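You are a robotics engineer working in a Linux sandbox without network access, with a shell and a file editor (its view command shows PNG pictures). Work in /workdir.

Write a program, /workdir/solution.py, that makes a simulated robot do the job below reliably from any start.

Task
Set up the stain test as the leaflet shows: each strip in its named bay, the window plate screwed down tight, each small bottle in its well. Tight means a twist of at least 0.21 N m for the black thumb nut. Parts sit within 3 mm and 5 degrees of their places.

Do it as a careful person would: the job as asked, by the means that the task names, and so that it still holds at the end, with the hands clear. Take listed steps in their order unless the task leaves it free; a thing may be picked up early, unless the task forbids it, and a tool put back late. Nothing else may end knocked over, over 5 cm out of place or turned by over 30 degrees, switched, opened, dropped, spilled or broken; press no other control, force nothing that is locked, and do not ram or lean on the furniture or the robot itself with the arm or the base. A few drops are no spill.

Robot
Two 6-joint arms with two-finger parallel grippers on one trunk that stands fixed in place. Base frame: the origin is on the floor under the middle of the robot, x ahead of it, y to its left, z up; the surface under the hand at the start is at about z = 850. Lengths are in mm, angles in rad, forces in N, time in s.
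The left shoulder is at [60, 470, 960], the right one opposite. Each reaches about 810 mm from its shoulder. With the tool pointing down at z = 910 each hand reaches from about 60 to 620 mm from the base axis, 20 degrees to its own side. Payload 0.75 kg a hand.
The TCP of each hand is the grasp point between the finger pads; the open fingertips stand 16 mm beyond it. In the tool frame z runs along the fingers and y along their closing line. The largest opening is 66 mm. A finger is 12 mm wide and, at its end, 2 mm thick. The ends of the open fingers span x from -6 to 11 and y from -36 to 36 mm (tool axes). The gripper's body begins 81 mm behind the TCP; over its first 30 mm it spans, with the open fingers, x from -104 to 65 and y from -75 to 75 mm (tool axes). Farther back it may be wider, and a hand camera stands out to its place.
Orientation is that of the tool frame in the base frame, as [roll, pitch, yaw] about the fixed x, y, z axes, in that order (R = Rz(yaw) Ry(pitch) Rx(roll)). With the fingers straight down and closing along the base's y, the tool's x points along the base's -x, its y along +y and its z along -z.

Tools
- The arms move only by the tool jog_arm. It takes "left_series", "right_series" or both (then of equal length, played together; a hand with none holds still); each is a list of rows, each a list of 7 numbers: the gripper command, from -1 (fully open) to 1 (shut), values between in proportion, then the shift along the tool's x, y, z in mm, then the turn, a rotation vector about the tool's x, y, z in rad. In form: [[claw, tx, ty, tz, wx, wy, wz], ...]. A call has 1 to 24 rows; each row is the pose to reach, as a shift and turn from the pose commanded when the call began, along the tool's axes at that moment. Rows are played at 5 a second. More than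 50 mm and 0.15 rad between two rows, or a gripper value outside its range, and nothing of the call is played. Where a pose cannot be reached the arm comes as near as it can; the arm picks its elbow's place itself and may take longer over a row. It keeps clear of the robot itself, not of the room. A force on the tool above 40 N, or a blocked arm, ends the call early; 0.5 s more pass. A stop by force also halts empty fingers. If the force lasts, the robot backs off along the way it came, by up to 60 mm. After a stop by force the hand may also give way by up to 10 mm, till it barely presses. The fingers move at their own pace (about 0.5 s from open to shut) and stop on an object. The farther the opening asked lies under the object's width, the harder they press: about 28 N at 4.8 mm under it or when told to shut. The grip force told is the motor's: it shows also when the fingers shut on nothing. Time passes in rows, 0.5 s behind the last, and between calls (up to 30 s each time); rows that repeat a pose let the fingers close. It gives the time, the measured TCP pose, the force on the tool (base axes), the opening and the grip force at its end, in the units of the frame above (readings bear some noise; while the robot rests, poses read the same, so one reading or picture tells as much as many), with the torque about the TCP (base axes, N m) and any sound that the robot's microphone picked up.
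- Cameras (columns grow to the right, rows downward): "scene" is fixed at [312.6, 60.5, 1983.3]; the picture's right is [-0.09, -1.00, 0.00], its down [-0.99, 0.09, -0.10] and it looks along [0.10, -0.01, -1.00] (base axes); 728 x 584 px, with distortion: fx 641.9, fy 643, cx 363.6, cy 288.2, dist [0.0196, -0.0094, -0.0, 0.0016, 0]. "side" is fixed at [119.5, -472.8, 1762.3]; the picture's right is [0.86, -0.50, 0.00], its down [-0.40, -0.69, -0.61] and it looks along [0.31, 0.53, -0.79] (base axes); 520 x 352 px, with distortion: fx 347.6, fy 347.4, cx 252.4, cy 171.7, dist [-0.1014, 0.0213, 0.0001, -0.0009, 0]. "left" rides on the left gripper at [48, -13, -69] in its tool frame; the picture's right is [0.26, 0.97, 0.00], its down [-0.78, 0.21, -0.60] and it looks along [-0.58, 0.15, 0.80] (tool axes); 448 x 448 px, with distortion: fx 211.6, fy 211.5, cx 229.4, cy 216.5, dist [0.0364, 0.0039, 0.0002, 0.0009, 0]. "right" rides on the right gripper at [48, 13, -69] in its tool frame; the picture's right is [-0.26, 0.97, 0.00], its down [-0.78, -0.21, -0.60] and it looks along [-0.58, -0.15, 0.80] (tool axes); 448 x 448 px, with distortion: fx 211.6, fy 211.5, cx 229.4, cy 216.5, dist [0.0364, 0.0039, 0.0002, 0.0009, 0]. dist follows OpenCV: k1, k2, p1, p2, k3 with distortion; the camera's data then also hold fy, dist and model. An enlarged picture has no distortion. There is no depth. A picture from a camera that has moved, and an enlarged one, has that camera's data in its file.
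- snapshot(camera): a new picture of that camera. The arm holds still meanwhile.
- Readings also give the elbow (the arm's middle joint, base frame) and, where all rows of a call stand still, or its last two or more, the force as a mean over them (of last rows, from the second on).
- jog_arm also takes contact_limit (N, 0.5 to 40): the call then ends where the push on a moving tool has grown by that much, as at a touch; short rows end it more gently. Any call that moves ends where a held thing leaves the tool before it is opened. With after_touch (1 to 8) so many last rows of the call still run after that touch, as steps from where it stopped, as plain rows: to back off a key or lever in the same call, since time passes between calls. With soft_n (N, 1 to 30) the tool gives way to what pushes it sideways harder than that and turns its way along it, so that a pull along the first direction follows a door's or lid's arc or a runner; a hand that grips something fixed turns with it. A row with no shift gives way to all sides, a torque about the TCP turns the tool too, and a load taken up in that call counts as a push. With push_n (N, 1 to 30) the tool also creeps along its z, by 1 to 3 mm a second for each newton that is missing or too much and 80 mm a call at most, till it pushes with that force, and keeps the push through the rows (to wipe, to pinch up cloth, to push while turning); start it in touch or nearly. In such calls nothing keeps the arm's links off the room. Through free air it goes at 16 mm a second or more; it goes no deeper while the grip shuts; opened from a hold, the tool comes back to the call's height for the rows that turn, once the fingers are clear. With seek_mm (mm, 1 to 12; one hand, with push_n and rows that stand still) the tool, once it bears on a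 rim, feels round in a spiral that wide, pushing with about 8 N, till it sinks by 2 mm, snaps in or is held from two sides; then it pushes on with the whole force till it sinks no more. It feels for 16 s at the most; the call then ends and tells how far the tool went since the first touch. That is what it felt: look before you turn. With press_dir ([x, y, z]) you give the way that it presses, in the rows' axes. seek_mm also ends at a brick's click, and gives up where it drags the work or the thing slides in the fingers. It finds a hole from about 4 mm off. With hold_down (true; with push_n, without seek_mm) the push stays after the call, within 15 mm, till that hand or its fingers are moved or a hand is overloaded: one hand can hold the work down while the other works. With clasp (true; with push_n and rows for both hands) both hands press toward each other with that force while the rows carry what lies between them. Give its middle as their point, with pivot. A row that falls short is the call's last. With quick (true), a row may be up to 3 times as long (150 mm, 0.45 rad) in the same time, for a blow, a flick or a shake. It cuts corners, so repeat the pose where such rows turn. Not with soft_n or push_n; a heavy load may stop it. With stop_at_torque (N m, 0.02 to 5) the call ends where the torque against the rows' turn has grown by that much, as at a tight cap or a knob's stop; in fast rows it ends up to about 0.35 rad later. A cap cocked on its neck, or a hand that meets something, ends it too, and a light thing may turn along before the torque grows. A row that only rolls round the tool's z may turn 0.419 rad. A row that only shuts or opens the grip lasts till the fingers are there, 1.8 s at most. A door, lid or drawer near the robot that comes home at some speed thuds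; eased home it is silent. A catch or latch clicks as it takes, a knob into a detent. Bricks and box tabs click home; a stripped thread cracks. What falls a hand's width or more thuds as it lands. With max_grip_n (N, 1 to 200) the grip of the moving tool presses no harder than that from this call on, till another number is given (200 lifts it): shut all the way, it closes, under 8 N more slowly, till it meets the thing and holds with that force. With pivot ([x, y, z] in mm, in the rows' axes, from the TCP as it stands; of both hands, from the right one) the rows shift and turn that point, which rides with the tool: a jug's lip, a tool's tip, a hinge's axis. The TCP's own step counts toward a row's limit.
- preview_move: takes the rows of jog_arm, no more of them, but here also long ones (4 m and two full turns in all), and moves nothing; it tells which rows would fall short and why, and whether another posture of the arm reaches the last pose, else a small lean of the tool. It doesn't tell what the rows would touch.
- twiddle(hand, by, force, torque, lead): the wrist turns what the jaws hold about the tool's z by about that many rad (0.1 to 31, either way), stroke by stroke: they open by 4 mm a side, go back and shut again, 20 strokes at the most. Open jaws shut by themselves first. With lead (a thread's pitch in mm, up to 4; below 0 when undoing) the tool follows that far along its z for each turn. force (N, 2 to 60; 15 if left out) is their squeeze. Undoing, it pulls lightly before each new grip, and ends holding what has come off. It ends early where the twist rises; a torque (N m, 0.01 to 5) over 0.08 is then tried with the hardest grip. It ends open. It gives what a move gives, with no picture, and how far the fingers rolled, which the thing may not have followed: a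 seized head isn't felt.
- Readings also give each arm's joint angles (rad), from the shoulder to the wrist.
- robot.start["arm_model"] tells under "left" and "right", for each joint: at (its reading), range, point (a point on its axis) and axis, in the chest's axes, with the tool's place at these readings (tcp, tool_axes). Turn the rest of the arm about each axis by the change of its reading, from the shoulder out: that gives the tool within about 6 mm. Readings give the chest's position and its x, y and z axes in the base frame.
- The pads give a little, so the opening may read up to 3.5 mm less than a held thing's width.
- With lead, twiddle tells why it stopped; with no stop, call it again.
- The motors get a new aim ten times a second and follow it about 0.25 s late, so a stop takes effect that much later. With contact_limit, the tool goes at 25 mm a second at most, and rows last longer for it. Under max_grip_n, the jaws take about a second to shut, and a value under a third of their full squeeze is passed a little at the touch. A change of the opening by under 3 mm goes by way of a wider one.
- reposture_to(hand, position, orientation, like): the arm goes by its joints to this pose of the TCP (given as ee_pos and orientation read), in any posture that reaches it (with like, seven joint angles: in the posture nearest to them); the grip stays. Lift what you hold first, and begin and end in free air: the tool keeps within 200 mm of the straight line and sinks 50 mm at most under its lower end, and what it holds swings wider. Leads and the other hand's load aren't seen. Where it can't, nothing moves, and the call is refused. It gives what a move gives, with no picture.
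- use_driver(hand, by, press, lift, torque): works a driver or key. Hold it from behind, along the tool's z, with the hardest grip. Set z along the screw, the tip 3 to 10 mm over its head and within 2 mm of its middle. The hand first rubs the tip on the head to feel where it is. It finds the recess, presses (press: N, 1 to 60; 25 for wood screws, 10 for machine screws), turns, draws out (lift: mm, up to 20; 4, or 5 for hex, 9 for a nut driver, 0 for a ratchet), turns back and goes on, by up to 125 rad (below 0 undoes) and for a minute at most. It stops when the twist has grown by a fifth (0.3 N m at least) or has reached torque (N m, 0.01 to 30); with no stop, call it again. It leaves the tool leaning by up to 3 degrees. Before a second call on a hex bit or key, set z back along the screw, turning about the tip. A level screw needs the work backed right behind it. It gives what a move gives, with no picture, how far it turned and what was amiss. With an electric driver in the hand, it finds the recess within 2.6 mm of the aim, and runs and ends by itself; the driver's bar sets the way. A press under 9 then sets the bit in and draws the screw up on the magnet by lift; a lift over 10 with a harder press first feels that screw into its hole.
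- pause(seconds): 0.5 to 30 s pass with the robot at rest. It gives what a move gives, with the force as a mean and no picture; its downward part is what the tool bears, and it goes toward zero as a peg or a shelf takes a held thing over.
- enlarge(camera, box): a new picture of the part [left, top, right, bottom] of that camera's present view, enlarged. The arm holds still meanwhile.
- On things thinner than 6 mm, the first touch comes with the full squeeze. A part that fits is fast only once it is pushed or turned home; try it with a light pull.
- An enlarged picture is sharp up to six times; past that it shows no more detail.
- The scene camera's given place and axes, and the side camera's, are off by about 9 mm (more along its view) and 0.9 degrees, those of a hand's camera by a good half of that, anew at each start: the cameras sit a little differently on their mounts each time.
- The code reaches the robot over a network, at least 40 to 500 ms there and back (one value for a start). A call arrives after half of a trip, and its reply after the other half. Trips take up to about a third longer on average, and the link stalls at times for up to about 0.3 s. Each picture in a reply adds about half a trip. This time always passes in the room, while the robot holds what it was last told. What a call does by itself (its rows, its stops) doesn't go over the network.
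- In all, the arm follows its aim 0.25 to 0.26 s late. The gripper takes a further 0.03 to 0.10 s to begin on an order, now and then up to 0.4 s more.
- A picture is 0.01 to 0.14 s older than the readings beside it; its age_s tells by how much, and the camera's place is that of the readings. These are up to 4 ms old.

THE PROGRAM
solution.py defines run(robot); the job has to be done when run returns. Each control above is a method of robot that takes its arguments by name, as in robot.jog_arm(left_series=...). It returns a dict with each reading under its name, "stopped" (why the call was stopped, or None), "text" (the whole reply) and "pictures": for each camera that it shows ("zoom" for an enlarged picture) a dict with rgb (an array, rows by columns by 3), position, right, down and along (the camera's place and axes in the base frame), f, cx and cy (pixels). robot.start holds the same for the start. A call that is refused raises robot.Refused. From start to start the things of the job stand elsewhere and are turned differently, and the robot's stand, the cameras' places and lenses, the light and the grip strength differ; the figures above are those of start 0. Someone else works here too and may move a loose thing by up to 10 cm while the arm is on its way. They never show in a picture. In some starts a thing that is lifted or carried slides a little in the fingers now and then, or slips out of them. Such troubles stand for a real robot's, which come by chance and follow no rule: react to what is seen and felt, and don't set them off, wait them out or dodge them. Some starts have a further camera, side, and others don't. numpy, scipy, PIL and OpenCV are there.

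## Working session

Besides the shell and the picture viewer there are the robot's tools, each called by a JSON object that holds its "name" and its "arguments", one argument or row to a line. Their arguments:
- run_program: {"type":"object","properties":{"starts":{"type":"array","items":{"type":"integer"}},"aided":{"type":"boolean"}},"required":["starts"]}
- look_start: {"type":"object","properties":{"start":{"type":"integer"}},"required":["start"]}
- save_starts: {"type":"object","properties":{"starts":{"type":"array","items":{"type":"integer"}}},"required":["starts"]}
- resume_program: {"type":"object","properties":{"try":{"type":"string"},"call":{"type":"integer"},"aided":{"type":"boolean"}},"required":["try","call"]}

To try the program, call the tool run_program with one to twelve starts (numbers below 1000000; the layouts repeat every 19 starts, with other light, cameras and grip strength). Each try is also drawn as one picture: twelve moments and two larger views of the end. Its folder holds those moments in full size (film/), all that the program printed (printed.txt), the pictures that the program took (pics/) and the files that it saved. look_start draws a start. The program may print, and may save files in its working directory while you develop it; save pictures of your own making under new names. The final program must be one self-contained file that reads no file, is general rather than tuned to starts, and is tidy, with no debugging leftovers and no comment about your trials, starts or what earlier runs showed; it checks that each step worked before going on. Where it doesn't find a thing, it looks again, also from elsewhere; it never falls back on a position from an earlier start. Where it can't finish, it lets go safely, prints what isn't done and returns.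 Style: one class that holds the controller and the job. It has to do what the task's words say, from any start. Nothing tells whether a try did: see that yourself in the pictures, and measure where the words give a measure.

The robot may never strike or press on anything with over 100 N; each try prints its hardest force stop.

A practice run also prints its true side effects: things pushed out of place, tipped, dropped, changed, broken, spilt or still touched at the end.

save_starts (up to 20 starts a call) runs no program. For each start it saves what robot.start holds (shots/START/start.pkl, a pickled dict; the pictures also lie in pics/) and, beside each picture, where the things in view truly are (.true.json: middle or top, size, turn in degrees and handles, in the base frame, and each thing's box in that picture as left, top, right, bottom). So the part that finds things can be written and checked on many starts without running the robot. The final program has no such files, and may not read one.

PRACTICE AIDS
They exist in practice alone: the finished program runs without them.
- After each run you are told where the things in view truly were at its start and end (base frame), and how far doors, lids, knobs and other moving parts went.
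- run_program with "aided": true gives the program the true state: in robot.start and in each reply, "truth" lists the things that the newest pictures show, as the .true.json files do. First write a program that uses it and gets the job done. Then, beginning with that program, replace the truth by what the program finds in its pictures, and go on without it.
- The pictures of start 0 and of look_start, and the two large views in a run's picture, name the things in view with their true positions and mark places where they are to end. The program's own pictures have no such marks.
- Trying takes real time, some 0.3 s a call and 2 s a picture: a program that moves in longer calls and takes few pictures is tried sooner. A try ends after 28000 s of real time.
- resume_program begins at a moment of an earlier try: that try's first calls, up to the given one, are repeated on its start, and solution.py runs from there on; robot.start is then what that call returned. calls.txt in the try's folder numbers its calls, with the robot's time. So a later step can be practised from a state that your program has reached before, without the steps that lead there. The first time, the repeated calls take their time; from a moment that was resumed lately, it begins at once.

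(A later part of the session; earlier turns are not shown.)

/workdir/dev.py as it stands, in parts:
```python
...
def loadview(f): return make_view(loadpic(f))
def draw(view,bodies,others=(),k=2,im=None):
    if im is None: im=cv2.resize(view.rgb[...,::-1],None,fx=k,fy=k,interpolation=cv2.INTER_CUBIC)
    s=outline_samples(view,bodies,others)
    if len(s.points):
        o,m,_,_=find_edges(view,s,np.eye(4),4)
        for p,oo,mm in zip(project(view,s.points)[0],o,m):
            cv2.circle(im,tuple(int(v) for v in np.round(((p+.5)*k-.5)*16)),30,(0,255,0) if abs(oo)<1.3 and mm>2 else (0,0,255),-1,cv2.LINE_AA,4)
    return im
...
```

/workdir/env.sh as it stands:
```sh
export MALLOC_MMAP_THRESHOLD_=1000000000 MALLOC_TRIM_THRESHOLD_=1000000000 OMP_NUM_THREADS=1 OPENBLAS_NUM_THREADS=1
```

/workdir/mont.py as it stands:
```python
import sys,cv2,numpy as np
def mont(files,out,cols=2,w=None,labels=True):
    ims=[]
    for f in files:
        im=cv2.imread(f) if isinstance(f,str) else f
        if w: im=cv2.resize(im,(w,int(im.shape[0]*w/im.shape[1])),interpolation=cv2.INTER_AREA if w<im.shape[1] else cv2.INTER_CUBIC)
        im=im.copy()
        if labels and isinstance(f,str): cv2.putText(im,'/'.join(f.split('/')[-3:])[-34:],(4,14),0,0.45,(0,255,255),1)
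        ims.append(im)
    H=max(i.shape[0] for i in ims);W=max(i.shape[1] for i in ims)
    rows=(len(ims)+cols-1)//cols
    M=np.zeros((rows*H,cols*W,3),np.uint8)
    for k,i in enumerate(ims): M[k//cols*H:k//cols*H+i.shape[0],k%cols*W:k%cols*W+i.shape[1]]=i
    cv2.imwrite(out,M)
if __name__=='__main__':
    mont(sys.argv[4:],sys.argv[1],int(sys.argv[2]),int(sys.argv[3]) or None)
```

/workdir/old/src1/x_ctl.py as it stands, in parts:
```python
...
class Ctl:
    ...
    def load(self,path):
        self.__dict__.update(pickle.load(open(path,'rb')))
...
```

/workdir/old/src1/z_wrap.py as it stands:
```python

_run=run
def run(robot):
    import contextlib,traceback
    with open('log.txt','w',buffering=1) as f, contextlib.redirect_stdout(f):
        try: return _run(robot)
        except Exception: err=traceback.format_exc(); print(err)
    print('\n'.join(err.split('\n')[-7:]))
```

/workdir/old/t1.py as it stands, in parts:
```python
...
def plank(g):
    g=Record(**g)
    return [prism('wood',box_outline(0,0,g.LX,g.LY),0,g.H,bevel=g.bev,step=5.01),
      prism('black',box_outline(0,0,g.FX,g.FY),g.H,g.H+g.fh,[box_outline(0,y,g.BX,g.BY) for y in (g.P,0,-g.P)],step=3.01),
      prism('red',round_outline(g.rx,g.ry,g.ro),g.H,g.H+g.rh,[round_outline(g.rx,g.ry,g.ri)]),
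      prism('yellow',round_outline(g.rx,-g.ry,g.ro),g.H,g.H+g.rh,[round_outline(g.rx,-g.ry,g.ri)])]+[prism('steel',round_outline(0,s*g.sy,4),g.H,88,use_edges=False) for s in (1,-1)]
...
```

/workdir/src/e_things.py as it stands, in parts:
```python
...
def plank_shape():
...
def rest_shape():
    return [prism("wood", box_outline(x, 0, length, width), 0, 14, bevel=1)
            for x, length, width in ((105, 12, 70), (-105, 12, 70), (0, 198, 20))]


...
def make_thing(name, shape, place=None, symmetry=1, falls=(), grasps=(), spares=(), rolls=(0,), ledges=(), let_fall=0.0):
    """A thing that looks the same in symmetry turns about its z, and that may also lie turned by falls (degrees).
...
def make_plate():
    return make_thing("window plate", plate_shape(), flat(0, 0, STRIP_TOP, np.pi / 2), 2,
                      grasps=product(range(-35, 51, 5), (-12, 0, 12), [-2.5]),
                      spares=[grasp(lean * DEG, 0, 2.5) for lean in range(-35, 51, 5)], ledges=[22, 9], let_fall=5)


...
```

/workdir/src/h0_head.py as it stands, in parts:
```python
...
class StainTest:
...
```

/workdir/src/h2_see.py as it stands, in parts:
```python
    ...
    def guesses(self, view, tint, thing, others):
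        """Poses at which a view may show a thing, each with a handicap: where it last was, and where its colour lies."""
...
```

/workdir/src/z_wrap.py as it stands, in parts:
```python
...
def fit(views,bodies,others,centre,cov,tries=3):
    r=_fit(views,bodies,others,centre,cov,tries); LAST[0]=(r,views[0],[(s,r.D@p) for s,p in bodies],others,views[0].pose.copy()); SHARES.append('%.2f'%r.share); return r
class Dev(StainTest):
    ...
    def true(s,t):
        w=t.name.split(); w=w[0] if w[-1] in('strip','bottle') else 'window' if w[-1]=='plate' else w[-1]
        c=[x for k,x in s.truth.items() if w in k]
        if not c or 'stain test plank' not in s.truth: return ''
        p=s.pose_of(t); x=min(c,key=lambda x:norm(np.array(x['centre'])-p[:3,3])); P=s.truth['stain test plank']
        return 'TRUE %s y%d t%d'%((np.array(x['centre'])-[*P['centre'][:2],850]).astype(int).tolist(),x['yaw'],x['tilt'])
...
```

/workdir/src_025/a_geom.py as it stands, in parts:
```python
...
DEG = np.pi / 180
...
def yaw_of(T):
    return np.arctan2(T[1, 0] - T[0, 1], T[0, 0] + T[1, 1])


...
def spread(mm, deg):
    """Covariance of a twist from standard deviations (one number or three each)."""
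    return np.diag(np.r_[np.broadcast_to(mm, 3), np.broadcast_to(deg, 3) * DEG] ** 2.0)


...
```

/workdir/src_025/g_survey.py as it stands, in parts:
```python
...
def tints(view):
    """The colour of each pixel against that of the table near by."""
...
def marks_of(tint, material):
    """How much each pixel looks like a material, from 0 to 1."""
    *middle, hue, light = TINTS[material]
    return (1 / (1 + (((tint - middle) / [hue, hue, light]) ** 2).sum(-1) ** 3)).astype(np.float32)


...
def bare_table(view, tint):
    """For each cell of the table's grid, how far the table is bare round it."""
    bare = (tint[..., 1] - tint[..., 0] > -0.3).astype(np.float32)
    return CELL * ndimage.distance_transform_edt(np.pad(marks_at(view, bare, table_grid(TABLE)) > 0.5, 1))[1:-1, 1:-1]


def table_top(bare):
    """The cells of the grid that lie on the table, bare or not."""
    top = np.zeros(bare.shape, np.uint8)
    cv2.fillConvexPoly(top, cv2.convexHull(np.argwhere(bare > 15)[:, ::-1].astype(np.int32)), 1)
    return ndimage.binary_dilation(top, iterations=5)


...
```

```bash
cd /workdir; cat src/z_wrap.py dev.py off.py; cat runs/026_start22/log.txt | cut -c1-200 | head -30; ls runs/026_start22 runs/026_start22/pics
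```

```text
# ======== development only
import pickle,time,sys
np.set_printoptions(precision=1,suppress=True,linewidth=200)
def fmt(t): return np.r_[t[:3],t[3:]/DEG]
_fit=fit; LAST=[None]; SHARES=[]
def fit(views,bodies,others,centre,cov,tries=3):
    r=_fit(views,bodies,others,centre,cov,tries); LAST[0]=(r,views[0],[(s,r.D@p) for s,p in bodies],others,views[0].pose.copy()); SHARES.append('%.2f'%r.share); return r
class Dev(StainTest):
    n=0; truth={}; depth=0
    def say(s,*a): print('#%d t%.0f'%(s.n,s.reading['time']),' '*s.depth,*a)
    def call(s,name,**k):
        r=super().call(name,**k); s.n+=1
        for t in r.get('truth',[]): s.truth[t['name']+('%d'%(t['centre'][2]>900)+'LR'[int(t['centre'][1]<s.plank.pose[1,3])] if 'nut' in t['name'] and s.plank.pose is not None else '')]=t
        x=[l for l in r['text'].split('\n') if not l.startswith(('left_','right_','chest','time','taken','truth','stops so far')) and 'joints allow' not in l and 'of its own' not in l]
        if x: s.say('   |',' | '.join(x)[:250])
        return r
    def true(s,t):
        w=t.name.split(); w=w[0] if w[-1] in('strip','bottle') else 'window' if w[-1]=='plate' else w[-1]
        c=[x for k,x in s.truth.items() if w in k]
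        if not c or 'stain test plank' not in s.truth: return ''
        p=s.pose_of(t); x=min(c,key=lambda x:norm(np.array(x['centre'])-p[:3,3])); P=s.truth['stain test plank']
        return 'TRUE %s y%d t%d'%((np.array(x['centre'])-[*P['centre'][:2],850]).astype(int).tolist(),x['yaw'],x['tilt'])
    def snap(s,tag,k=1.3):
        r,v,B,O,pose=LAST[0]; keep=v.pose; v.pose=pose
        im=cv2.resize(v.rgb[...,::-1],None,fx=k,fy=k,interpolation=cv2.INTER_CUBIC); t0=time.process_time()
        e=outline_samples(v,B,O,250)
        if len(e.points):
            o,m,_,_=find_edges(v,e,np.eye(4),4)
            for p,oo,mm in zip(project(v,e.points)[0],o,m):
                cv2.circle(im,tuple(int(x) for x in np.round(((p+.5)*k-.5)*16)),18,(0,255,0) if abs(oo)<1.3 and mm>2 else (0,0,255),-1,cv2.LINE_AA,4)
        v.pose=keep; cv2.imwrite('d%03d_%s.jpg'%(s.n,tag.split()[0]),im)
    def res(s): r=LAST[0][0]; return '%s sh%.2f n%d'%(fmt(r.twist),r.share,r.count)
    def observe(s,arm,view,thing,cov):
        ok=super().observe(arm,view,thing,cov); s.say('see',thing.name[:7],s.res(),'' if ok else 'FAIL'); s.snap(thing.name); return ok
    def see_fingers(s,arm):
        super().see_fingers(arm); s.say('FINGERS',fmt(gap(arm.given_mount,arm.mount)),s.res())
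    def see_load(s,arm,view):
        ok=super().see_load(arm,view); s.say('load',s.res(),'' if ok else 'FAIL'); s.snap('load'); return ok
    def search(s,view,tint,thing,others):
        p=super().search(view,tint,thing,others)
        if p is None or thing.pose is None or norm((p-thing.pose)[:3,3])>3: s.say('search',thing.name[:7],None if p is None else (p[:3,3],round(yaw_of(p)/DEG),round(tilt_of(p)/DEG)),'sh%.2f'%LAST[0][0].share)
        return p
    def inspect(s,thing,guesses):
        t0=time.process_time(); p=super().inspect(thing,guesses); s.say('INSPECT',thing.name,len(guesses),'at',guesses[0][:3,3],'->',None if p is None else (p[:3,3],round(yaw_of(p)/DEG),round(tilt_of(p)/DEG)),'sh%.2f'%LAST[0][0].share,'%.1fs'%(time.process_time()-t0)); s.snap('inspect'); return p
    def track_down(s,thing,view,tint):
        s.say('TRACK',thing.name); s.dump('track')
        try: super().track_down(thing,view,tint)
        finally: s.say('TRACKED',thing.name,thing.mounted,s.true(thing) if thing.pose is not None else None)
    def plan(s,thing,ends):
        t0=time.process_time(); c=super().plan(thing,ends)
        s.say('PLAN',thing.name,c and '%s n%d c%.1f lean %.0f off %.0f to %s'%(c.arm.hand,c.count,c.total,(180-tilt_of(c.grasp)/DEG)*np.sign(c.grasp[0,2]),apply(c.grasp,[4.8,0,9])[0],c.target[:3,3]),'%.1fs'%(time.process_time()-t0))
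        return c
    def settle(s,arm,T,**k):
        n=s.n; super().settle(arm,T,**k); s.say('settle',s.n-n,fmt(gap(s.tool(arm),T)),'bias',(arm.bias*1000).round().astype(int))
    def swing(s,arm,ps):
        try: super().swing(arm,ps)
        finally: s.say('swing',arm.hand,len(ps),'miss',(1000*(ps[-1]-s.joints(arm.hand))).round().astype(int))
    def nip(s,arm,poses):
        n=s.n; s.log=[]; r=super().nip(arm,poses); s.say('NIP',r,'lean %.0f'%(180-tilt_of(poses[0])/DEG),' '.join(s.log)); return r
    def line(s,arm,*p,**k):
        r=super().line(arm,*p,**k)
        if k.get('free')==False:
            x='%.2f/%.1f'%(s.reading[arm.hand+'_moment'][2],s.opening(arm)); s.log=getattr(s,'log',[])+[x]
            if 'stop_at_torque' in k: s.say('stroke',r,x,fmt(gap(s.tool(arm),p[-1]))[[0,1,2,5]])
        return r
    def screw(s,nut,t):
        try: super().screw(nut,t)
        finally: s.say('SCREW','%.2f'%nut.turns,nut.tight,s.true(nut))
    def plan_strokes(s,nut):
        p=super().plan_strokes(nut); s.say('PLAN strokes',p.arm.hand,'lean %.0f arc %.0f'%(180-tilt_of(p.grasp)/DEG,(p.first-p.last)/DEG)); return p
    def grip(s,arm,o):
        super().grip(arm,o); s.say('grip',o,s.opening(arm),s.reading[arm.hand+'_grasp_force'])
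    def misfit(s,t,pose):
        m=super().misfit(t,pose); s.say('MISFIT',t.name[:7],'%.1f %.1f'%m,s.true(t)); return m
    def judge_seat(s,t,views):
        SHARES.clear()
        try: return super().judge_seat(t,views)
        finally: s.say('SEAT',len(views),t.name,t.mounted,s.res(),' '.join(SHARES),s.true(t)); s.snap('seat')
    def tighten(s):
        s.dump('tighten'); super().tighten()
    def survey(s):
        super().survey(); s.dump('survey')
    def dump(s,tag):
        pickle.dump({k:v for k,v in s.__dict__.items() if k not in('robot','reading')},open('s%03d.pkl'%s.n,'wb')); s.say('STATE',tag)
    @classmethod
    def resumed(c,robot,path):
        s=c.__new__(c); s.__dict__.update(pickle.load(open(path,'rb'))); s.robot,s.reading=robot,robot.start; return s
def run(robot):
    import contextlib,traceback
    with open('log.txt','w',buffering=1) as f, contextlib.redirect_stdout(f):
        err=''
        try: experiment(robot)
        except Exception: err=traceback.format_exc(); print(err)
    print('\n'.join(err.split('\n')[-5:])[-300:])
class Butter(Dev):
    """Practice only: lets each thing fall once on its way, to try the recovery."""
    chance=0.75
    def do_job(s):
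        s.rng=np.random.default_rng(int(abs(s.reading['left_ee_pos'][0]*10)+abs(s.reading['right_ee_pos'][1]*1000))); s.todo=[t for t in s.loose if s.rng.random()<s.chance]; s.armed=False
        s.screwed_down=True; s.given_up=[]
        try: s.get_ready()
        except Setback as e: print('Trying again',e)
        for _ in range(3):
            StainTest.do_job(s); left=s.steps_left()
            if not left: break
            s.given_up.append(left[0][0])
    def steps_left(s):
        x=[p for p in super().steps_left() if p[0] not in s.given_up]
        return sorted(x,key=lambda p:-('calib' in p[0])*2-('mustard' in p[0]))
    def hover(s,arm,target):
        s.armed=any(arm.load is t for t in s.todo) and s.rng.random()<0.7
        try: super().hover(arm,target)
        finally: s.armed=False
    def send(s,arm,aims,hold=1,**k):
        if s.armed and arm.load and len(aims)>3:
            t=arm.load; s.armed=False; s.todo=[x for x in s.todo if x is not t]
            super().send(arm,aims[:int(s.rng.uniform(0.1,0.95)*len(aims))+1],hold=0)
            s.say('DROP',t.name,s.pose_of(t)[:3,3],round(tilt_of(s.pose_of(t))/DEG))
            s.robot.jog_arm(**{arm.hand+'_series':[[-1,0,0,0,0,0,0]]*2}); s.n+=1
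            s.send(arm,[shifted(arm.aim,60*UP)]*0+[],hold=0); g=arm.grip; arm.grip=-1; arm.load=None; s.rise(arm,70); arm.load=t; arm.grip=g
            s.send(arm,[],hold=4); return False
        return super().send(arm,aims,hold,**k)
import json,glob,pickle,os,time
import numpy as np
np.set_printoptions(precision=2,suppress=True,linewidth=200)
os.system('cat /workdir/src/[a-h]*.py > /tmp/all_%d.py'%os.getpid()); _f='/tmp/all_%d.py'%os.getpid(); exec(compile(open(_f).read(),_f,'exec'))
from mont import mont
def loadpic(f):
    p=json.load(open(f[:-4]+'.json')); p['rgb']=cv2.imread(f)[...,::-1].copy(); return p
def loadview(f): return make_view(loadpic(f))
def draw(view,bodies,others=(),k=2,im=None):
    if im is None: im=cv2.resize(view.rgb[...,::-1],None,fx=k,fy=k,interpolation=cv2.INTER_CUBIC)
    s=outline_samples(view,bodies,others)
    if len(s.points):
        o,m,_,_=find_edges(view,s,np.eye(4),4)
        for p,oo,mm in zip(project(view,s.points)[0],o,m):
            cv2.circle(im,tuple(int(v) for v in np.round(((p+.5)*k-.5)*16)),30,(0,255,0) if abs(oo)<1.3 and mm>2 else (0,0,255),-1,cv2.LINE_AA,4)
    return im
def truth(s,cam='scene'):
    T={}
    for c in ('scene','side','left','right'):
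        f=f'/workdir/shots/{s%19}/pics/000_{c}.true.json'
        for t in json.load(open(f))['things']:
            w=t['name'].split(); P=flat(*t['centre'][:2],t['foot_top_z'][0],t['yaw']*DEG+np.pi/2)
            if 'strip' in w: k=w[0]
            elif 'plank' in w: k='plank'
            elif 'rest' in w: k='rest'; P=P@flat(0,0,0,np.pi/2)
            elif 'plate' in w: k='plate'; P=P@flat(0,0,0,np.pi/2)
            elif 'leaflet' in w: k='leaflet'; P=flat(*t['centre'],t['yaw']*DEG+np.pi/2)
            elif 'nut' in w:
                P=P@flat(0,0,0,-np.pi/2); k='nut0' if 'nut0' not in T or norm(T['nut0'][:2,3]-P[:2,3])<5 else 'nut1'
            elif 'bottle' in w: k='red' if 'ketchup' in w else 'yellow'
            else: continue
            T[k]=P
    return T
from dev import *
def snaps(run):
    calls=[int(l.split()[0]) for l in open(f'{run}/calls.txt') if l.strip().endswith('snapshot')]
    pics=sorted((f for f in glob.glob(f'{run}/pics/*.png') if not os.path.basename(f).startswith('000')),key=lambda f:int(os.path.basename(f).split('_')[0]))
    return dict(zip(calls[-len(pics):],pics))
def at_call(run,n,state,opening=60):
    j=StainTest.__new__(StainTest); j.__dict__.update(pickle.load(open(f'{run}/s{state:03d}.pkl','rb'))); f=snaps(run)[n]
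    v=loadview(f); hand=f.split('_')[-1][:-4]; j.reading={}
    for a in j.arms:
        F=v.pose@inv(a.given_mount) if a.hand==hand else forward(a.hand,PARKED[a.hand])
        j.reading.update({a.hand+'_ee_pos':F[:3,3],a.hand+'_orientation':Rotation.from_matrix(F[:3,:3]).as_euler('xyz'),a.hand+'_gripper_width':opening})
    arm=j.arms[HANDS.index(hand)]; v.pose=j.tool(arm)@arm.mount
    return j,arm,v
def parked(run,state):
    j=StainTest.__new__(StainTest); j.__dict__.update(pickle.load(open(f'{run}/s{state:03d}.pkl','rb'))); j.reading={}
    for a in j.arms:
        F=forward(a.hand,PARKED[a.hand]); j.reading.update({a.hand+'_ee_pos':F[:3,3],a.hand+'_orientation':Rotation.from_matrix(F[:3,:3]).as_euler('xyz'),a.hand+'_gripper_width':60})
    return j
def renew(j):
    old=j.loose; P,Rr=j.plank.pose,j.rest.pose
    j.plank, j.rest = make_thing("plank", plank_shape()), make_thing("plate rest", rest_shape())
    j.plate, j.nuts = make_plate(), [make_nut(), make_nut()]
    j.strips = [make_strip(material) for material in BAYS]
    j.bottles = [make_bottle("ketchup", "red"), make_bottle("mustard", "yellow")]
    j.loose = [j.plate, *j.bottles, *j.strips, *j.nuts]
    j.plank.pose,j.rest.pose=P,Rr
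    for a,b in zip(j.loose,old): a.pose,a.mounted=b.pose,b.mounted
    for a in j.arms: a.load=None
    j.last_sight=None
#3 t8  swing left 2 miss [ 0 20 -7  4 -1  2]
#5 t14  swing right 2 miss [-3 23 -6  2 -1 -4]
#6 t14  search plank None sh0.16
Trying again the scene camera does not show the plank
#8 t21  swing left 2 miss [-2  7 -5  2 -1 -1]
#10 t24  swing right 2 miss [-1  8 -5  2  0 -4]
#11 t24  search plank None sh0.16
Trying again: the scene camera does not show the plank.
#14 t31  swing left 2 miss [ 1  7 -4  1  1  1]
#16 t33  swing right 2 miss [ 0  3 -5  1  0 -3]
#17 t33  search plank None sh0.16
Trying again: the scene camera does not show the plank.
#20 t40  swing left 2 miss [ 1  8 -5  0  1  2]
#22 t43  swing right 2 miss [ 0  3 -5 -1  1  3]
#23 t43  search plank None sh0.16
Trying again: the scene camera does not show the plank.
#26 t51  swing left 2 miss [ 1  4 -3 -2 -2  0]
#28 t54  swing right 2 miss [ 2  5 -6 -1  2  3]
#29 t54  search plank None sh0.16
Trying again: the scene camera does not show the plank.
#32 t61  swing left 2 miss [-1  6 -1  2 -1 -1]
#34 t64  swing right 2 miss [ 0  9 -5  0  0 -2]
#35 t64  search plank None sh0.15
Trying again: the scene camera does not show the plank.
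#38 t72  swing left 2 miss [ 2  7 -3  0  2  2]
#40 t74  swing right 2 miss [ 0  5 -5 -1  1  1]
#41 t74  search plank None sh0.16
Trying again: the scene camera does not show the plank.
#44 t82  swing left 2 miss [ 2  8 -3 -1  2  2]
#46 t84  swing right 2 miss [-1  3 -4  1  0 -3]
runs/026_start22:
calls.txt
film
film.png
log.txt
pics
printed.txt
solution.py

runs/026_start22/pics:
000_left.json
000_left.png
000_right.json
000_right.png
000_scene.json
000_scene.png
000_side.json
000_side.png
008_scene.json
008_scene.png
014_scene.json
014_scene.png
021_scene.json
021_scene.png
028_scene.json
028_scene.png
035_scene.json
035_scene.png
042_scene.json
042_scene.png
049_scene.json
049_scene.png
056_scene.json
056_scene.png
063_scene.json
063_scene.png
064_scene.json
064_scene.png
066_scene.json
066_scene.png
068_scene.json
068_scene.png
070_scene.json
070_scene.png
072_scene.json
072_scene.png
074_scene.json
074_scene.png
076_scene.json
076_scene.png
078_scene.json
078_scene.png
079_scene.json
079_scene.png
081_scene.json
081_scene.png
083_scene.json
083_scene.png
085_scene.json
085_scene.png
087_scene.json
087_scene.png
089_scene.json
089_scene.png
091_scene.json
091_scene.png
093_scene.json
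093_scene.png
```

```bash
cd /workdir; . ./env.sh; cat > t20.py <<'E'
from dev import *
ims=[]
for f in ['runs/026_start22/pics/008_scene.png',sorted(glob.glob('runs/026_start24/pics/*_scene.png'))[1],sorted(glob.glob('runs/026_start19/pics/*_scene.png'))[1]]:
    v=loadview(f); t=tints(v)
    m=np.max([marks_of(t,'wood'), marks_of(t, "red"), marks_of(t, "yellow"), 0.6 * marks_of(t, "black")], 0)
    ims.append(np.vstack([v.rgb[...,::-1],cv2.cvtColor((m*255).astype(np.uint8),cv2.COLOR_GRAY2BGR)]))
cv2.imwrite('v/a.png',cv2.resize(np.hstack(ims),None,fx=.6,fy=.6,interpolation=cv2.INTER_AREA))
E
python t20.py
```

```text
(no output)
```

View /workdir/v/a.png

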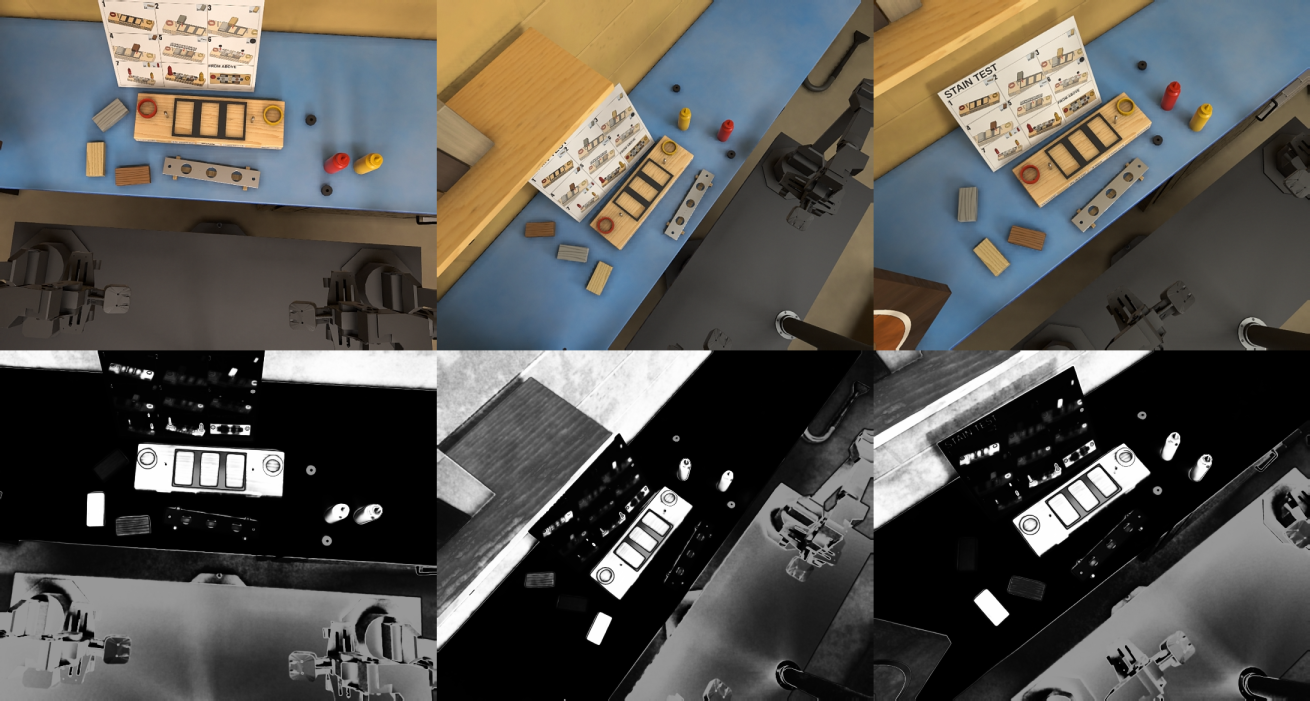

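```bash
cd /workdir; . ./env.sh; cat > t20.py <<'E'
from dev import *
ims=[]
for f in ['runs/026_start22/pics/008_scene.png',sorted(glob.glob('runs/026_start24/pics/*_scene.png'))[1]]:
    v=loadview(f); t=tints(v); print(f,v.pose,v.f)
    j=StainTest.__new__(StainTest); j.plank=make_thing("plank", plank_shape()); j.rest=make_thing("plate rest", rest_shape()); j.plate=make_plate()
    j.bare=bare_table(v,t)
    for p,h in j.guesses(v,t,j.plank,[]):
        r=fit([v],[(j.plank.shape,p)],[],p[:3,3],spread([6,6,15],[.7,.7,4]),tries=2)
        print(p[:3,3],yaw_of(p)/DEG,h,r.share,r.twist)
        if len(ims)<2 or (f.count('24') and len(ims)<4): ims.append(draw(v,[(j.plank.shape,r.D@p)],k=1))
    cv2.imwrite('v/b%d.png'%len(ims),np.hstack([np.clip(j.bare*3,0,255),table_top(j.bare)*255]).astype(np.uint8))
cv2.imwrite('v/a.png',cv2.resize(np.vstack([np.hstack(ims[:2]),np.hstack(ims[2:])]),None,fx=.85,fy=.85,interpolation=cv2.INTER_AREA))
E
python t20.py
```

```text
runs/026_start22/pics/008_scene.png [[   0.07   -0.99    0.15  185.5 ]
 [  -1.     -0.07    0.01   -3.9 ]
 [   0.     -0.15   -0.99 1928.1 ]
 [   0.      0.      0.      1.  ]] 611.6
[503.  45. 850.] 0.0 0.0 0.9655890139462291 [ 0.8  -0.72 -8.96 -0.    0.    0.01]
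[503.  45. 850.] 180.0 0.0 0.8767646042649689 [ 0.78 -0.68 -8.89 -0.    0.    0.01]
[ 791. -315.  850.] 0.0 0.16735975 0.05391338397890415 [ 1.14 -0.71  3.71 -0.    0.    0.02]
[ 791. -315.  850.] 180.0 0.16735975 0.05175963133387171 [-1.6  -1.81 -1.84 -0.   -0.    0.01]
[ 791. -405.  850.] 0.0 0.17068939 0.059705594217001064 [ 2.26  0.72  5.66 -0.    0.    0.01]
[ 791. -405.  850.] 180.0 0.17068939 0.05196648728930494 [-1.15 -1.12 -1.47 -0.   -0.    0.01]
[ 647. -150.  850.] 84.90566037735849 0.20277004 0.17959862230385726 [ 7.88  8.01 11.46 -0.    0.    0.03]
[ 647. -150.  850.] -95.0943396226415 0.20277004 0.16073951078657514 [ 2.77  7.81 -2.98 -0.    0.    0.02]
runs/026_start24/pics/009_scene.png [[  -0.79   -0.58    0.18  251.5 ]
 [  -0.61    0.76   -0.24  135.9 ]
 [  -0.     -0.3    -0.95 1947.4 ]
 [   0.      0.      0.      1.  ]] 502.0
[455. -54. 850.] 0.0 0.0 0.9813734471278442 [-0.46 -2.88 -9.77  0.    0.   -0.  ]
[455. -54. 850.] 180.0 0.0 0.9011429460370659 [-0.59 -2.86 -8.87 -0.    0.   -0.  ]
[764. 402. 850.] 3.3962264150943398 0.1585974 0.1218086347867612 [ 4.17 -1.5  13.3  -0.    0.    0.06]
[764. 402. 850.] -176.60377358490567 0.1585974 0.12492977410104737 [ 3.65 -1.55 10.82 -0.    0.    0.03]
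[ 761. -513.  850.] 13.584905660377359 0.17048311 0.10544064600046013 [ 0.41  0.9  -1.71 -0.    0.    0.08]
[ 761. -513.  850.] -166.41509433962267 0.17048311 0.0702143374097941 [ 5.64  1.52 11.64  0.    0.   -0.05]
[ 758. -669.  850.] 159.62264150943398 0.19538961 0.05862620217563187 [-1.71 -2.4   7.1  -0.   -0.    0.01]
[ 758. -669.  850.] -20.37735849056606 0.19538961 0.07043263292839423 [-1.29 -2.32  7.3   0.   -0.    0.02]
```

View /workdir/v/a.png

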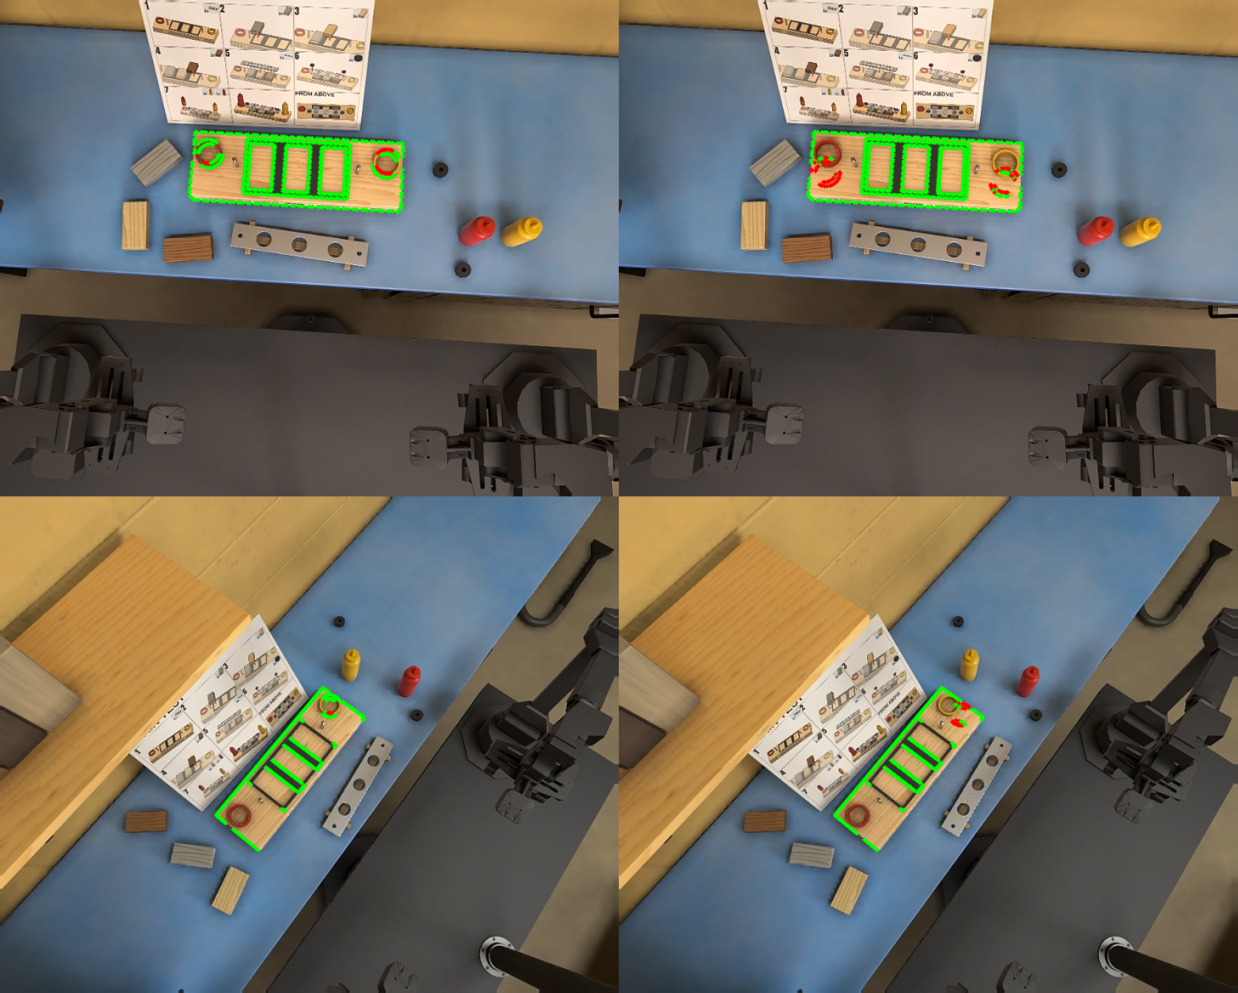

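```bash
cd /workdir; diff <(sed -n '/def guesses/,/def fixed_view/p' src_025/h2_see.py) <(sed -n '/def guesses/,/def fixed_view/p' src/h2_see.py); cat t1.py | head -50; cat ed.py; cat fake.py
```

```text
2c2
<         """Poses at which a view may show a thing: where it last was, and where its colour lies."""
---
>         """Poses at which a view may show a thing, each with a handicap: where it last was, and where its colour lies."""
4c4
<             yield thing.pose
---
>             yield thing.pose, 0
13,14c13,15
<         for _, x, y, yaw in footprints(view, marks, 2 * part.half[:2], heights, table_top(self.bare)):
<             yield from (flat(x, y, z, yaw + turn) for turn in ((0, np.pi) if thing is self.plank else (0,)))
---
>         places = footprints(view, marks, 2 * part.half[:2], heights, table_top(self.bare))
>         for (score, x, y, yaw), turn in product(places, (0, np.pi) if thing is self.plank else (0,)):
>             yield flat(x, y, z, yaw + turn), 0.4 * (places[0][0] - score)
20c21,22
<         for pose in self.guesses(view, tint, thing, others):
---
>         solid_things = [] if thing is self.plank else [(self.plank.shape[:1], self.plank.pose, 0)]
>         for pose, handicap in self.guesses(view, tint, thing, others):
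22,23c24,25
<             if found.share > most:
<                 best, most = found.D @ pose, found.share
---
>             if found.share - handicap > most and gaps(apply(found.D @ pose, thing.bulk), np.zeros(1), solid_things).min() > -6:
>                 best, most = found.D @ pose, found.share - handicap
from dev import *
import sys
files=[(s,f'shots/{s}/pics/000_{sys.argv[1]}.png') for s in range(19)]
for s,f in files:
    T=truth(s); v=loadview(f); t0=time.time(); ti=tints(v)
    th=[make_thing('plank',plank_shape()),make_thing('plate',plate_shape())]+[make_thing(k,bottle_shape(k)) for k in WELLS]+[make_thing(k,strip_shape(k)) for k in BAYS]+[make_thing('nut%d'%i,nut_shape()) for i in (0,1)]
    known=[]; out=[]
    for t in th:
        m=marks_of(ti,t.material)
        if t.name=='plank': m=np.max([marks_of(ti,k) for k in('wood','red','yellow')]+[.6*marks_of(ti,'black')],0)
        m=m*~covered(v,known)
        z=TABLE+14*(t.name=='plate'); p=t.shape[0]
        c=footprints(v,m,2*p.half[:2],z+p.centre[2]+p.half[2]*np.array([-.8,.8]))
        best=None
        for sc,x,y,yaw in c:
            for flip in ((0,np.pi) if t.name=='plank' else (0,)):
                P=flat(x,y,z,yaw+flip)
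                r=fit([v],[(t.shape,P)],known,P[:3,3],spread([6,6,15],[.7,.7,4]) if t.name=='plank' else spread([5,5,.1],[.1,.1,6 if t.name not in WELLS else .1]),tries=2)
                if best is None or sc+r.share>best[0]+best[1]: best=(sc,r.share,r.D@P)
            if best[0]+best[1]>1.4: break
        if best is None: out.append(t.name[:4]+' ---'); continue
        P=best[2]
        if t.name=='plank':
            L=flat(*P[:2,3],TABLE,yaw_of(P)); v.pose=L@inv(P)@v.pose; P=L; W=T['plank']@inv(P); ly=leaflet_offset(v,ti,P); known+=bench(P,ly)[:1]; out.append('%d'%ly)
        if t.name=='plate': known.append((rest_shape(),shifted(P,[0,0,-14])))
        known.append((t.shape,P))
        e=min(norm((W@P)[:2,3]-T[k][:2,3]) for k in T if k[:4]==t.name[:4] and k[:5]==t.name[:5] or k[:3]==t.name[:3]=='nut') if t.name!='plank' else norm(P[:2,3]-T['plank'][:2,3])
        out.append('%s %d/%d:%.0f'%(t.name[:1],best[0]*10,best[1]*10,e))
    print(s,' | '.join(out),'%.1fs'%(time.time()-t0))
def sub(p,*pairs):
    s=open('src/'+p).read()
    for a,b in zip(pairs[::2],pairs[1::2]):
        assert s.count(a)==1,(p,s.count(a),a)
        s=s.replace(a,b)
    open('src/'+p,'w').write(s)
def cut(p,a,b,new):
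    s=open('src/'+p).read(); i=s.index(a); j=s.index(b,i) if b else len(s); open('src/'+p,'w').write(s[:i]+new+s[j:])
from dev import *
class Fake:
    class Refused(Exception): pass
    def __init__(s,n): s.start=pickle.load(open(f'/workdir/shots/{n}/start.pkl','rb'))
def fake_job(s,ly=0):
    j=StainTest(Fake(s)); T=truth(s); j.reading=dict(j.reading)
    for a in j.arms:
        F=forward(a.hand,PARKED[a.hand]); j.reading[a.hand+'_ee_pos']=F[:3,3]; j.reading[a.hand+'_orientation']=Rotation.from_matrix(F[:3,:3]).as_euler('xyz'); a.cov*=.01
    j.plank.pose=T['plank']; j.rest.pose=T['rest']; j.plate.pose=T['plate']
    for t in j.strips+j.bottles: t.pose=T[t.material]
    for i,t in enumerate(j.nuts): t.pose=T['nut%d'%i]
    j.bench=bench(j.plank.pose,ly); return j
def fake_bare(j):
    G=table_grid(TABLE+45); ob=[(t.shape,shifted(t.pose,[0,0,45-5-t.pose[2,3]+TABLE-6*(t.name=='thumb nut')]),0) for t in j.known()]+[(j.bench[0][0],shifted(j.bench[0][1],[0,0,45]),0)]
    free=(gaps(G,np.zeros(1),ob)>3)&(G[...,0]>j.plank.pose[0,3]-230)&(G[...,0]<j.plank.pose[0,3]+290)
    j.bare=CELL*ndimage.distance_transform_edt(free)
```

{"name": "save_starts", "arguments": {
  "starts": [100,101,102,103,104,105,106,107,108,109,110,111,112,113,114,115,116,117,118,119]
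}}

```text
shots/100: start.pkl, pics/000_scene.true.json, pics/000_right.true.json, pics/000_left.true.json, pics/000_side.true.json
shots/101: start.pkl, pics/000_scene.true.json, pics/000_right.true.json, pics/000_left.true.json, pics/000_side.true.json
shots/102: start.pkl, pics/000_scene.true.json, pics/000_right.true.json, pics/000_left.true.json, pics/000_side.true.json
shots/103: start.pkl, pics/000_scene.true.json, pics/000_right.true.json, pics/000_left.true.json, pics/000_side.true.json
shots/104: start.pkl, pics/000_scene.true.json, pics/000_right.true.json, pics/000_left.true.json, pics/000_side.true.json
shots/105: start.pkl, pics/000_scene.true.json, pics/000_right.true.json, pics/000_left.true.json, pics/000_side.true.json
shots/106: start.pkl, pics/000_scene.true.json, pics/000_right.true.json, pics/000_left.true.json, pics/000_side.true.json
shots/107: start.pkl, pics/000_scene.true.json, pics/000_right.true.json, pics/000_left.true.json, pics/000_side.true.json
shots/108: start.pkl, pics/000_scene.true.json, pics/000_right.true.json, pics/000_left.true.json, pics/000_side.true.json
shots/109: start.pkl, pics/000_scene.true.json, pics/000_right.true.json, pics/000_left.true.json, pics/000_side.true.json
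shots/110: start.pkl, pics/000_scene.true.json, pics/000_right.true.json, pics/000_left.true.json, pics/000_side.true.json
shots/111: start.pkl, pics/000_scene.true.json, pics/000_right.true.json, pics/000_left.true.json, pics/000_side.true.json
shots/112: start.pkl, pics/000_scene.true.json, pics/000_right.true.json, pics/000_left.true.json, pics/000_side.true.json
shots/113: start.pkl, pics/000_scene.true.json, pics/000_right.true.json, pics/000_left.true.json, pics/000_side.true.json
shots/114: start.pkl, pics/000_scene.true.json, pics/000_right.true.json, pics/000_left.true.json, pics/000_side.true.json
shots/115: start.pkl, pics/000_scene.true.json, pics/000_right.true.json, pics/000_left.true.json, pics/000_side.true.json
shots/116: start.pkl, pics/000_scene.true.json, pics/000_right.true.json, pics/000_left.true.json, pics/000_side.true.json
shots/117: start.pkl, pics/000_scene.true.json, pics/000_right.true.json, pics/000_left.true.json, pics/000_side.true.json
shots/118: start.pkl, pics/000_scene.true.json, pics/000_right.true.json, pics/000_left.true.json, pics/000_side.true.json
shots/119: start.pkl, pics/000_scene.true.json, pics/000_right.true.json, pics/000_left.true.json, pics/000_side.true.json
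```

{"name": "save_starts", "arguments": {
  "starts": [120,121,122,123,124,125,126,127,128,129,130,131,132,133,134,135,136,137,138,139]
}}

```text
shots/120: start.pkl, pics/000_scene.true.json, pics/000_right.true.json, pics/000_left.true.json, pics/000_side.true.json
shots/121: start.pkl, pics/000_scene.true.json, pics/000_right.true.json, pics/000_left.true.json, pics/000_side.true.json
shots/122: start.pkl, pics/000_scene.true.json, pics/000_right.true.json, pics/000_left.true.json, pics/000_side.true.json
shots/123: start.pkl, pics/000_scene.true.json, pics/000_right.true.json, pics/000_left.true.json, pics/000_side.true.json
shots/124: start.pkl, pics/000_scene.true.json, pics/000_right.true.json, pics/000_left.true.json, pics/000_side.true.json
shots/125: start.pkl, pics/000_scene.true.json, pics/000_right.true.json, pics/000_left.true.json, pics/000_side.true.json
shots/126: start.pkl, pics/000_scene.true.json, pics/000_right.true.json, pics/000_left.true.json, pics/000_side.true.json
shots/127: start.pkl, pics/000_scene.true.json, pics/000_right.true.json, pics/000_left.true.json, pics/000_side.true.json
shots/128: start.pkl, pics/000_scene.true.json, pics/000_right.true.json, pics/000_left.true.json, pics/000_side.true.json
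shots/129: start.pkl, pics/000_scene.true.json, pics/000_right.true.json, pics/000_left.true.json, pics/000_side.true.json
shots/130: start.pkl, pics/000_scene.true.json, pics/000_right.true.json, pics/000_left.true.json, pics/000_side.true.json
shots/131: start.pkl, pics/000_scene.true.json, pics/000_right.true.json, pics/000_left.true.json, pics/000_side.true.json
shots/132: start.pkl, pics/000_scene.true.json, pics/000_right.true.json, pics/000_left.true.json, pics/000_side.true.json
shots/133: start.pkl, pics/000_scene.true.json, pics/000_right.true.json, pics/000_left.true.json, pics/000_side.true.json
shots/134: start.pkl, pics/000_scene.true.json, pics/000_right.true.json, pics/000_left.true.json, pics/000_side.true.json
shots/135: start.pkl, pics/000_scene.true.json, pics/000_right.true.json, pics/000_left.true.json, pics/000_side.true.json
shots/136: start.pkl, pics/000_scene.true.json, pics/000_right.true.json, pics/000_left.true.json, pics/000_side.true.json
shots/137: start.pkl, pics/000_scene.true.json, pics/000_right.true.json, pics/000_left.true.json, pics/000_side.true.json
shots/138: start.pkl, pics/000_scene.true.json, pics/000_right.true.json, pics/000_left.true.json, pics/000_side.true.json
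shots/139: start.pkl, pics/000_scene.true.json, pics/000_right.true.json, pics/000_left.true.json, pics/000_side.true.json
```

{"name": "save_starts", "arguments": {
  "starts": [140,141,142,143,144,145,146,147,148,149,150,151,152,153,154,155,156,157,158,159]
}}

```text
shots/140: start.pkl, pics/000_scene.true.json, pics/000_right.true.json, pics/000_left.true.json, pics/000_side.true.json
shots/141: start.pkl, pics/000_scene.true.json, pics/000_right.true.json, pics/000_left.true.json, pics/000_side.true.json
shots/142: start.pkl, pics/000_scene.true.json, pics/000_right.true.json, pics/000_left.true.json, pics/000_side.true.json
shots/143: start.pkl, pics/000_scene.true.json, pics/000_right.true.json, pics/000_left.true.json, pics/000_side.true.json
shots/144: start.pkl, pics/000_scene.true.json, pics/000_right.true.json, pics/000_left.true.json, pics/000_side.true.json
shots/145: start.pkl, pics/000_scene.true.json, pics/000_right.true.json, pics/000_left.true.json, pics/000_side.true.json
shots/146: start.pkl, pics/000_scene.true.json, pics/000_right.true.json, pics/000_left.true.json, pics/000_side.true.json
shots/147: start.pkl, pics/000_scene.true.json, pics/000_right.true.json, pics/000_left.true.json, pics/000_side.true.json
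shots/148: start.pkl, pics/000_scene.true.json, pics/000_right.true.json, pics/000_left.true.json, pics/000_side.true.json
shots/149: start.pkl, pics/000_scene.true.json, pics/000_right.true.json, pics/000_left.true.json, pics/000_side.true.json
shots/150: start.pkl, pics/000_scene.true.json, pics/000_right.true.json, pics/000_left.true.json, pics/000_side.true.json
shots/151: start.pkl, pics/000_scene.true.json, pics/000_right.true.json, pics/000_left.true.json, pics/000_side.true.json
shots/152: start.pkl, pics/000_scene.true.json, pics/000_right.true.json, pics/000_left.true.json, pics/000_side.true.json
shots/153: start.pkl, pics/000_scene.true.json, pics/000_right.true.json, pics/000_left.true.json, pics/000_side.true.json
shots/154: start.pkl, pics/000_scene.true.json, pics/000_right.true.json, pics/000_left.true.json, pics/000_side.true.json
shots/155: start.pkl, pics/000_scene.true.json, pics/000_right.true.json, pics/000_left.true.json, pics/000_side.true.json
shots/156: start.pkl, pics/000_scene.true.json, pics/000_right.true.json, pics/000_left.true.json, pics/000_side.true.json
shots/157: start.pkl, pics/000_scene.true.json, pics/000_right.true.json, pics/000_left.true.json, pics/000_side.true.json
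shots/158: start.pkl, pics/000_scene.true.json, pics/000_right.true.json, pics/000_left.true.json, pics/000_side.true.json
shots/159: start.pkl, pics/000_scene.true.json, pics/000_right.true.json, pics/000_left.true.json, pics/000_side.true.json
```

```bash
cd /workdir; . ./env.sh; rm -f v/a.png; python mont.py v/a.png 6 216 $(for s in $(seq 100 135); do echo shots/$s/pics/000_scene.png; done); python - <<'E'
import json
for s in list(range(100,119)):
    T=json.load(open(f'/workdir/shots/{s}/pics/000_scene.true.json'))['things']
    p=[t for t in T if 'plank' in t['name']]
    print(s,[(t['centre'],t['yaw']) for t in p],len(T))
E
```

```text
100 [([460.0, -60.0, 894.0], -90.0)] 11
101 [([460.0, -60.0, 894.0], -90.0)] 11
102 [([510.0, 40.0, 894.0], -90.0)] 10
103 [([460.0, -10.0, 894.0], -90.0)] 11
104 [([560.0, -110.0, 894.0], -90.0)] 10
105 [([510.0, -60.0, 894.0], -90.0)] 10
106 [([460.0, -10.0, 894.0], -90.0)] 11
107 [([460.0, 40.0, 894.0], -90.0)] 11
108 [([460.0, 40.0, 894.0], -90.0)] 11
109 [([460.0, -10.0, 894.0], -90.0)] 11
110 [([460.0, 90.0, 894.0], -90.0)] 11
111 [([510.0, -10.0, 894.0], -90.0)] 10
112 [([510.0, -10.0, 894.0], -90.0)] 10
113 [([510.0, 40.0, 894.0], -90.0)] 10
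114 [([510.0, 40.0, 894.0], -90.0)] 10
115 [([510.0, -60.0, 894.0], -90.0)] 10
116 [([510.0, -60.0, 894.0], -90.0)] 11
117 [([510.0, 40.0, 894.0], -90.0)] 10
118 [([460.0, -60.0, 894.0], -90.0)] 11
```

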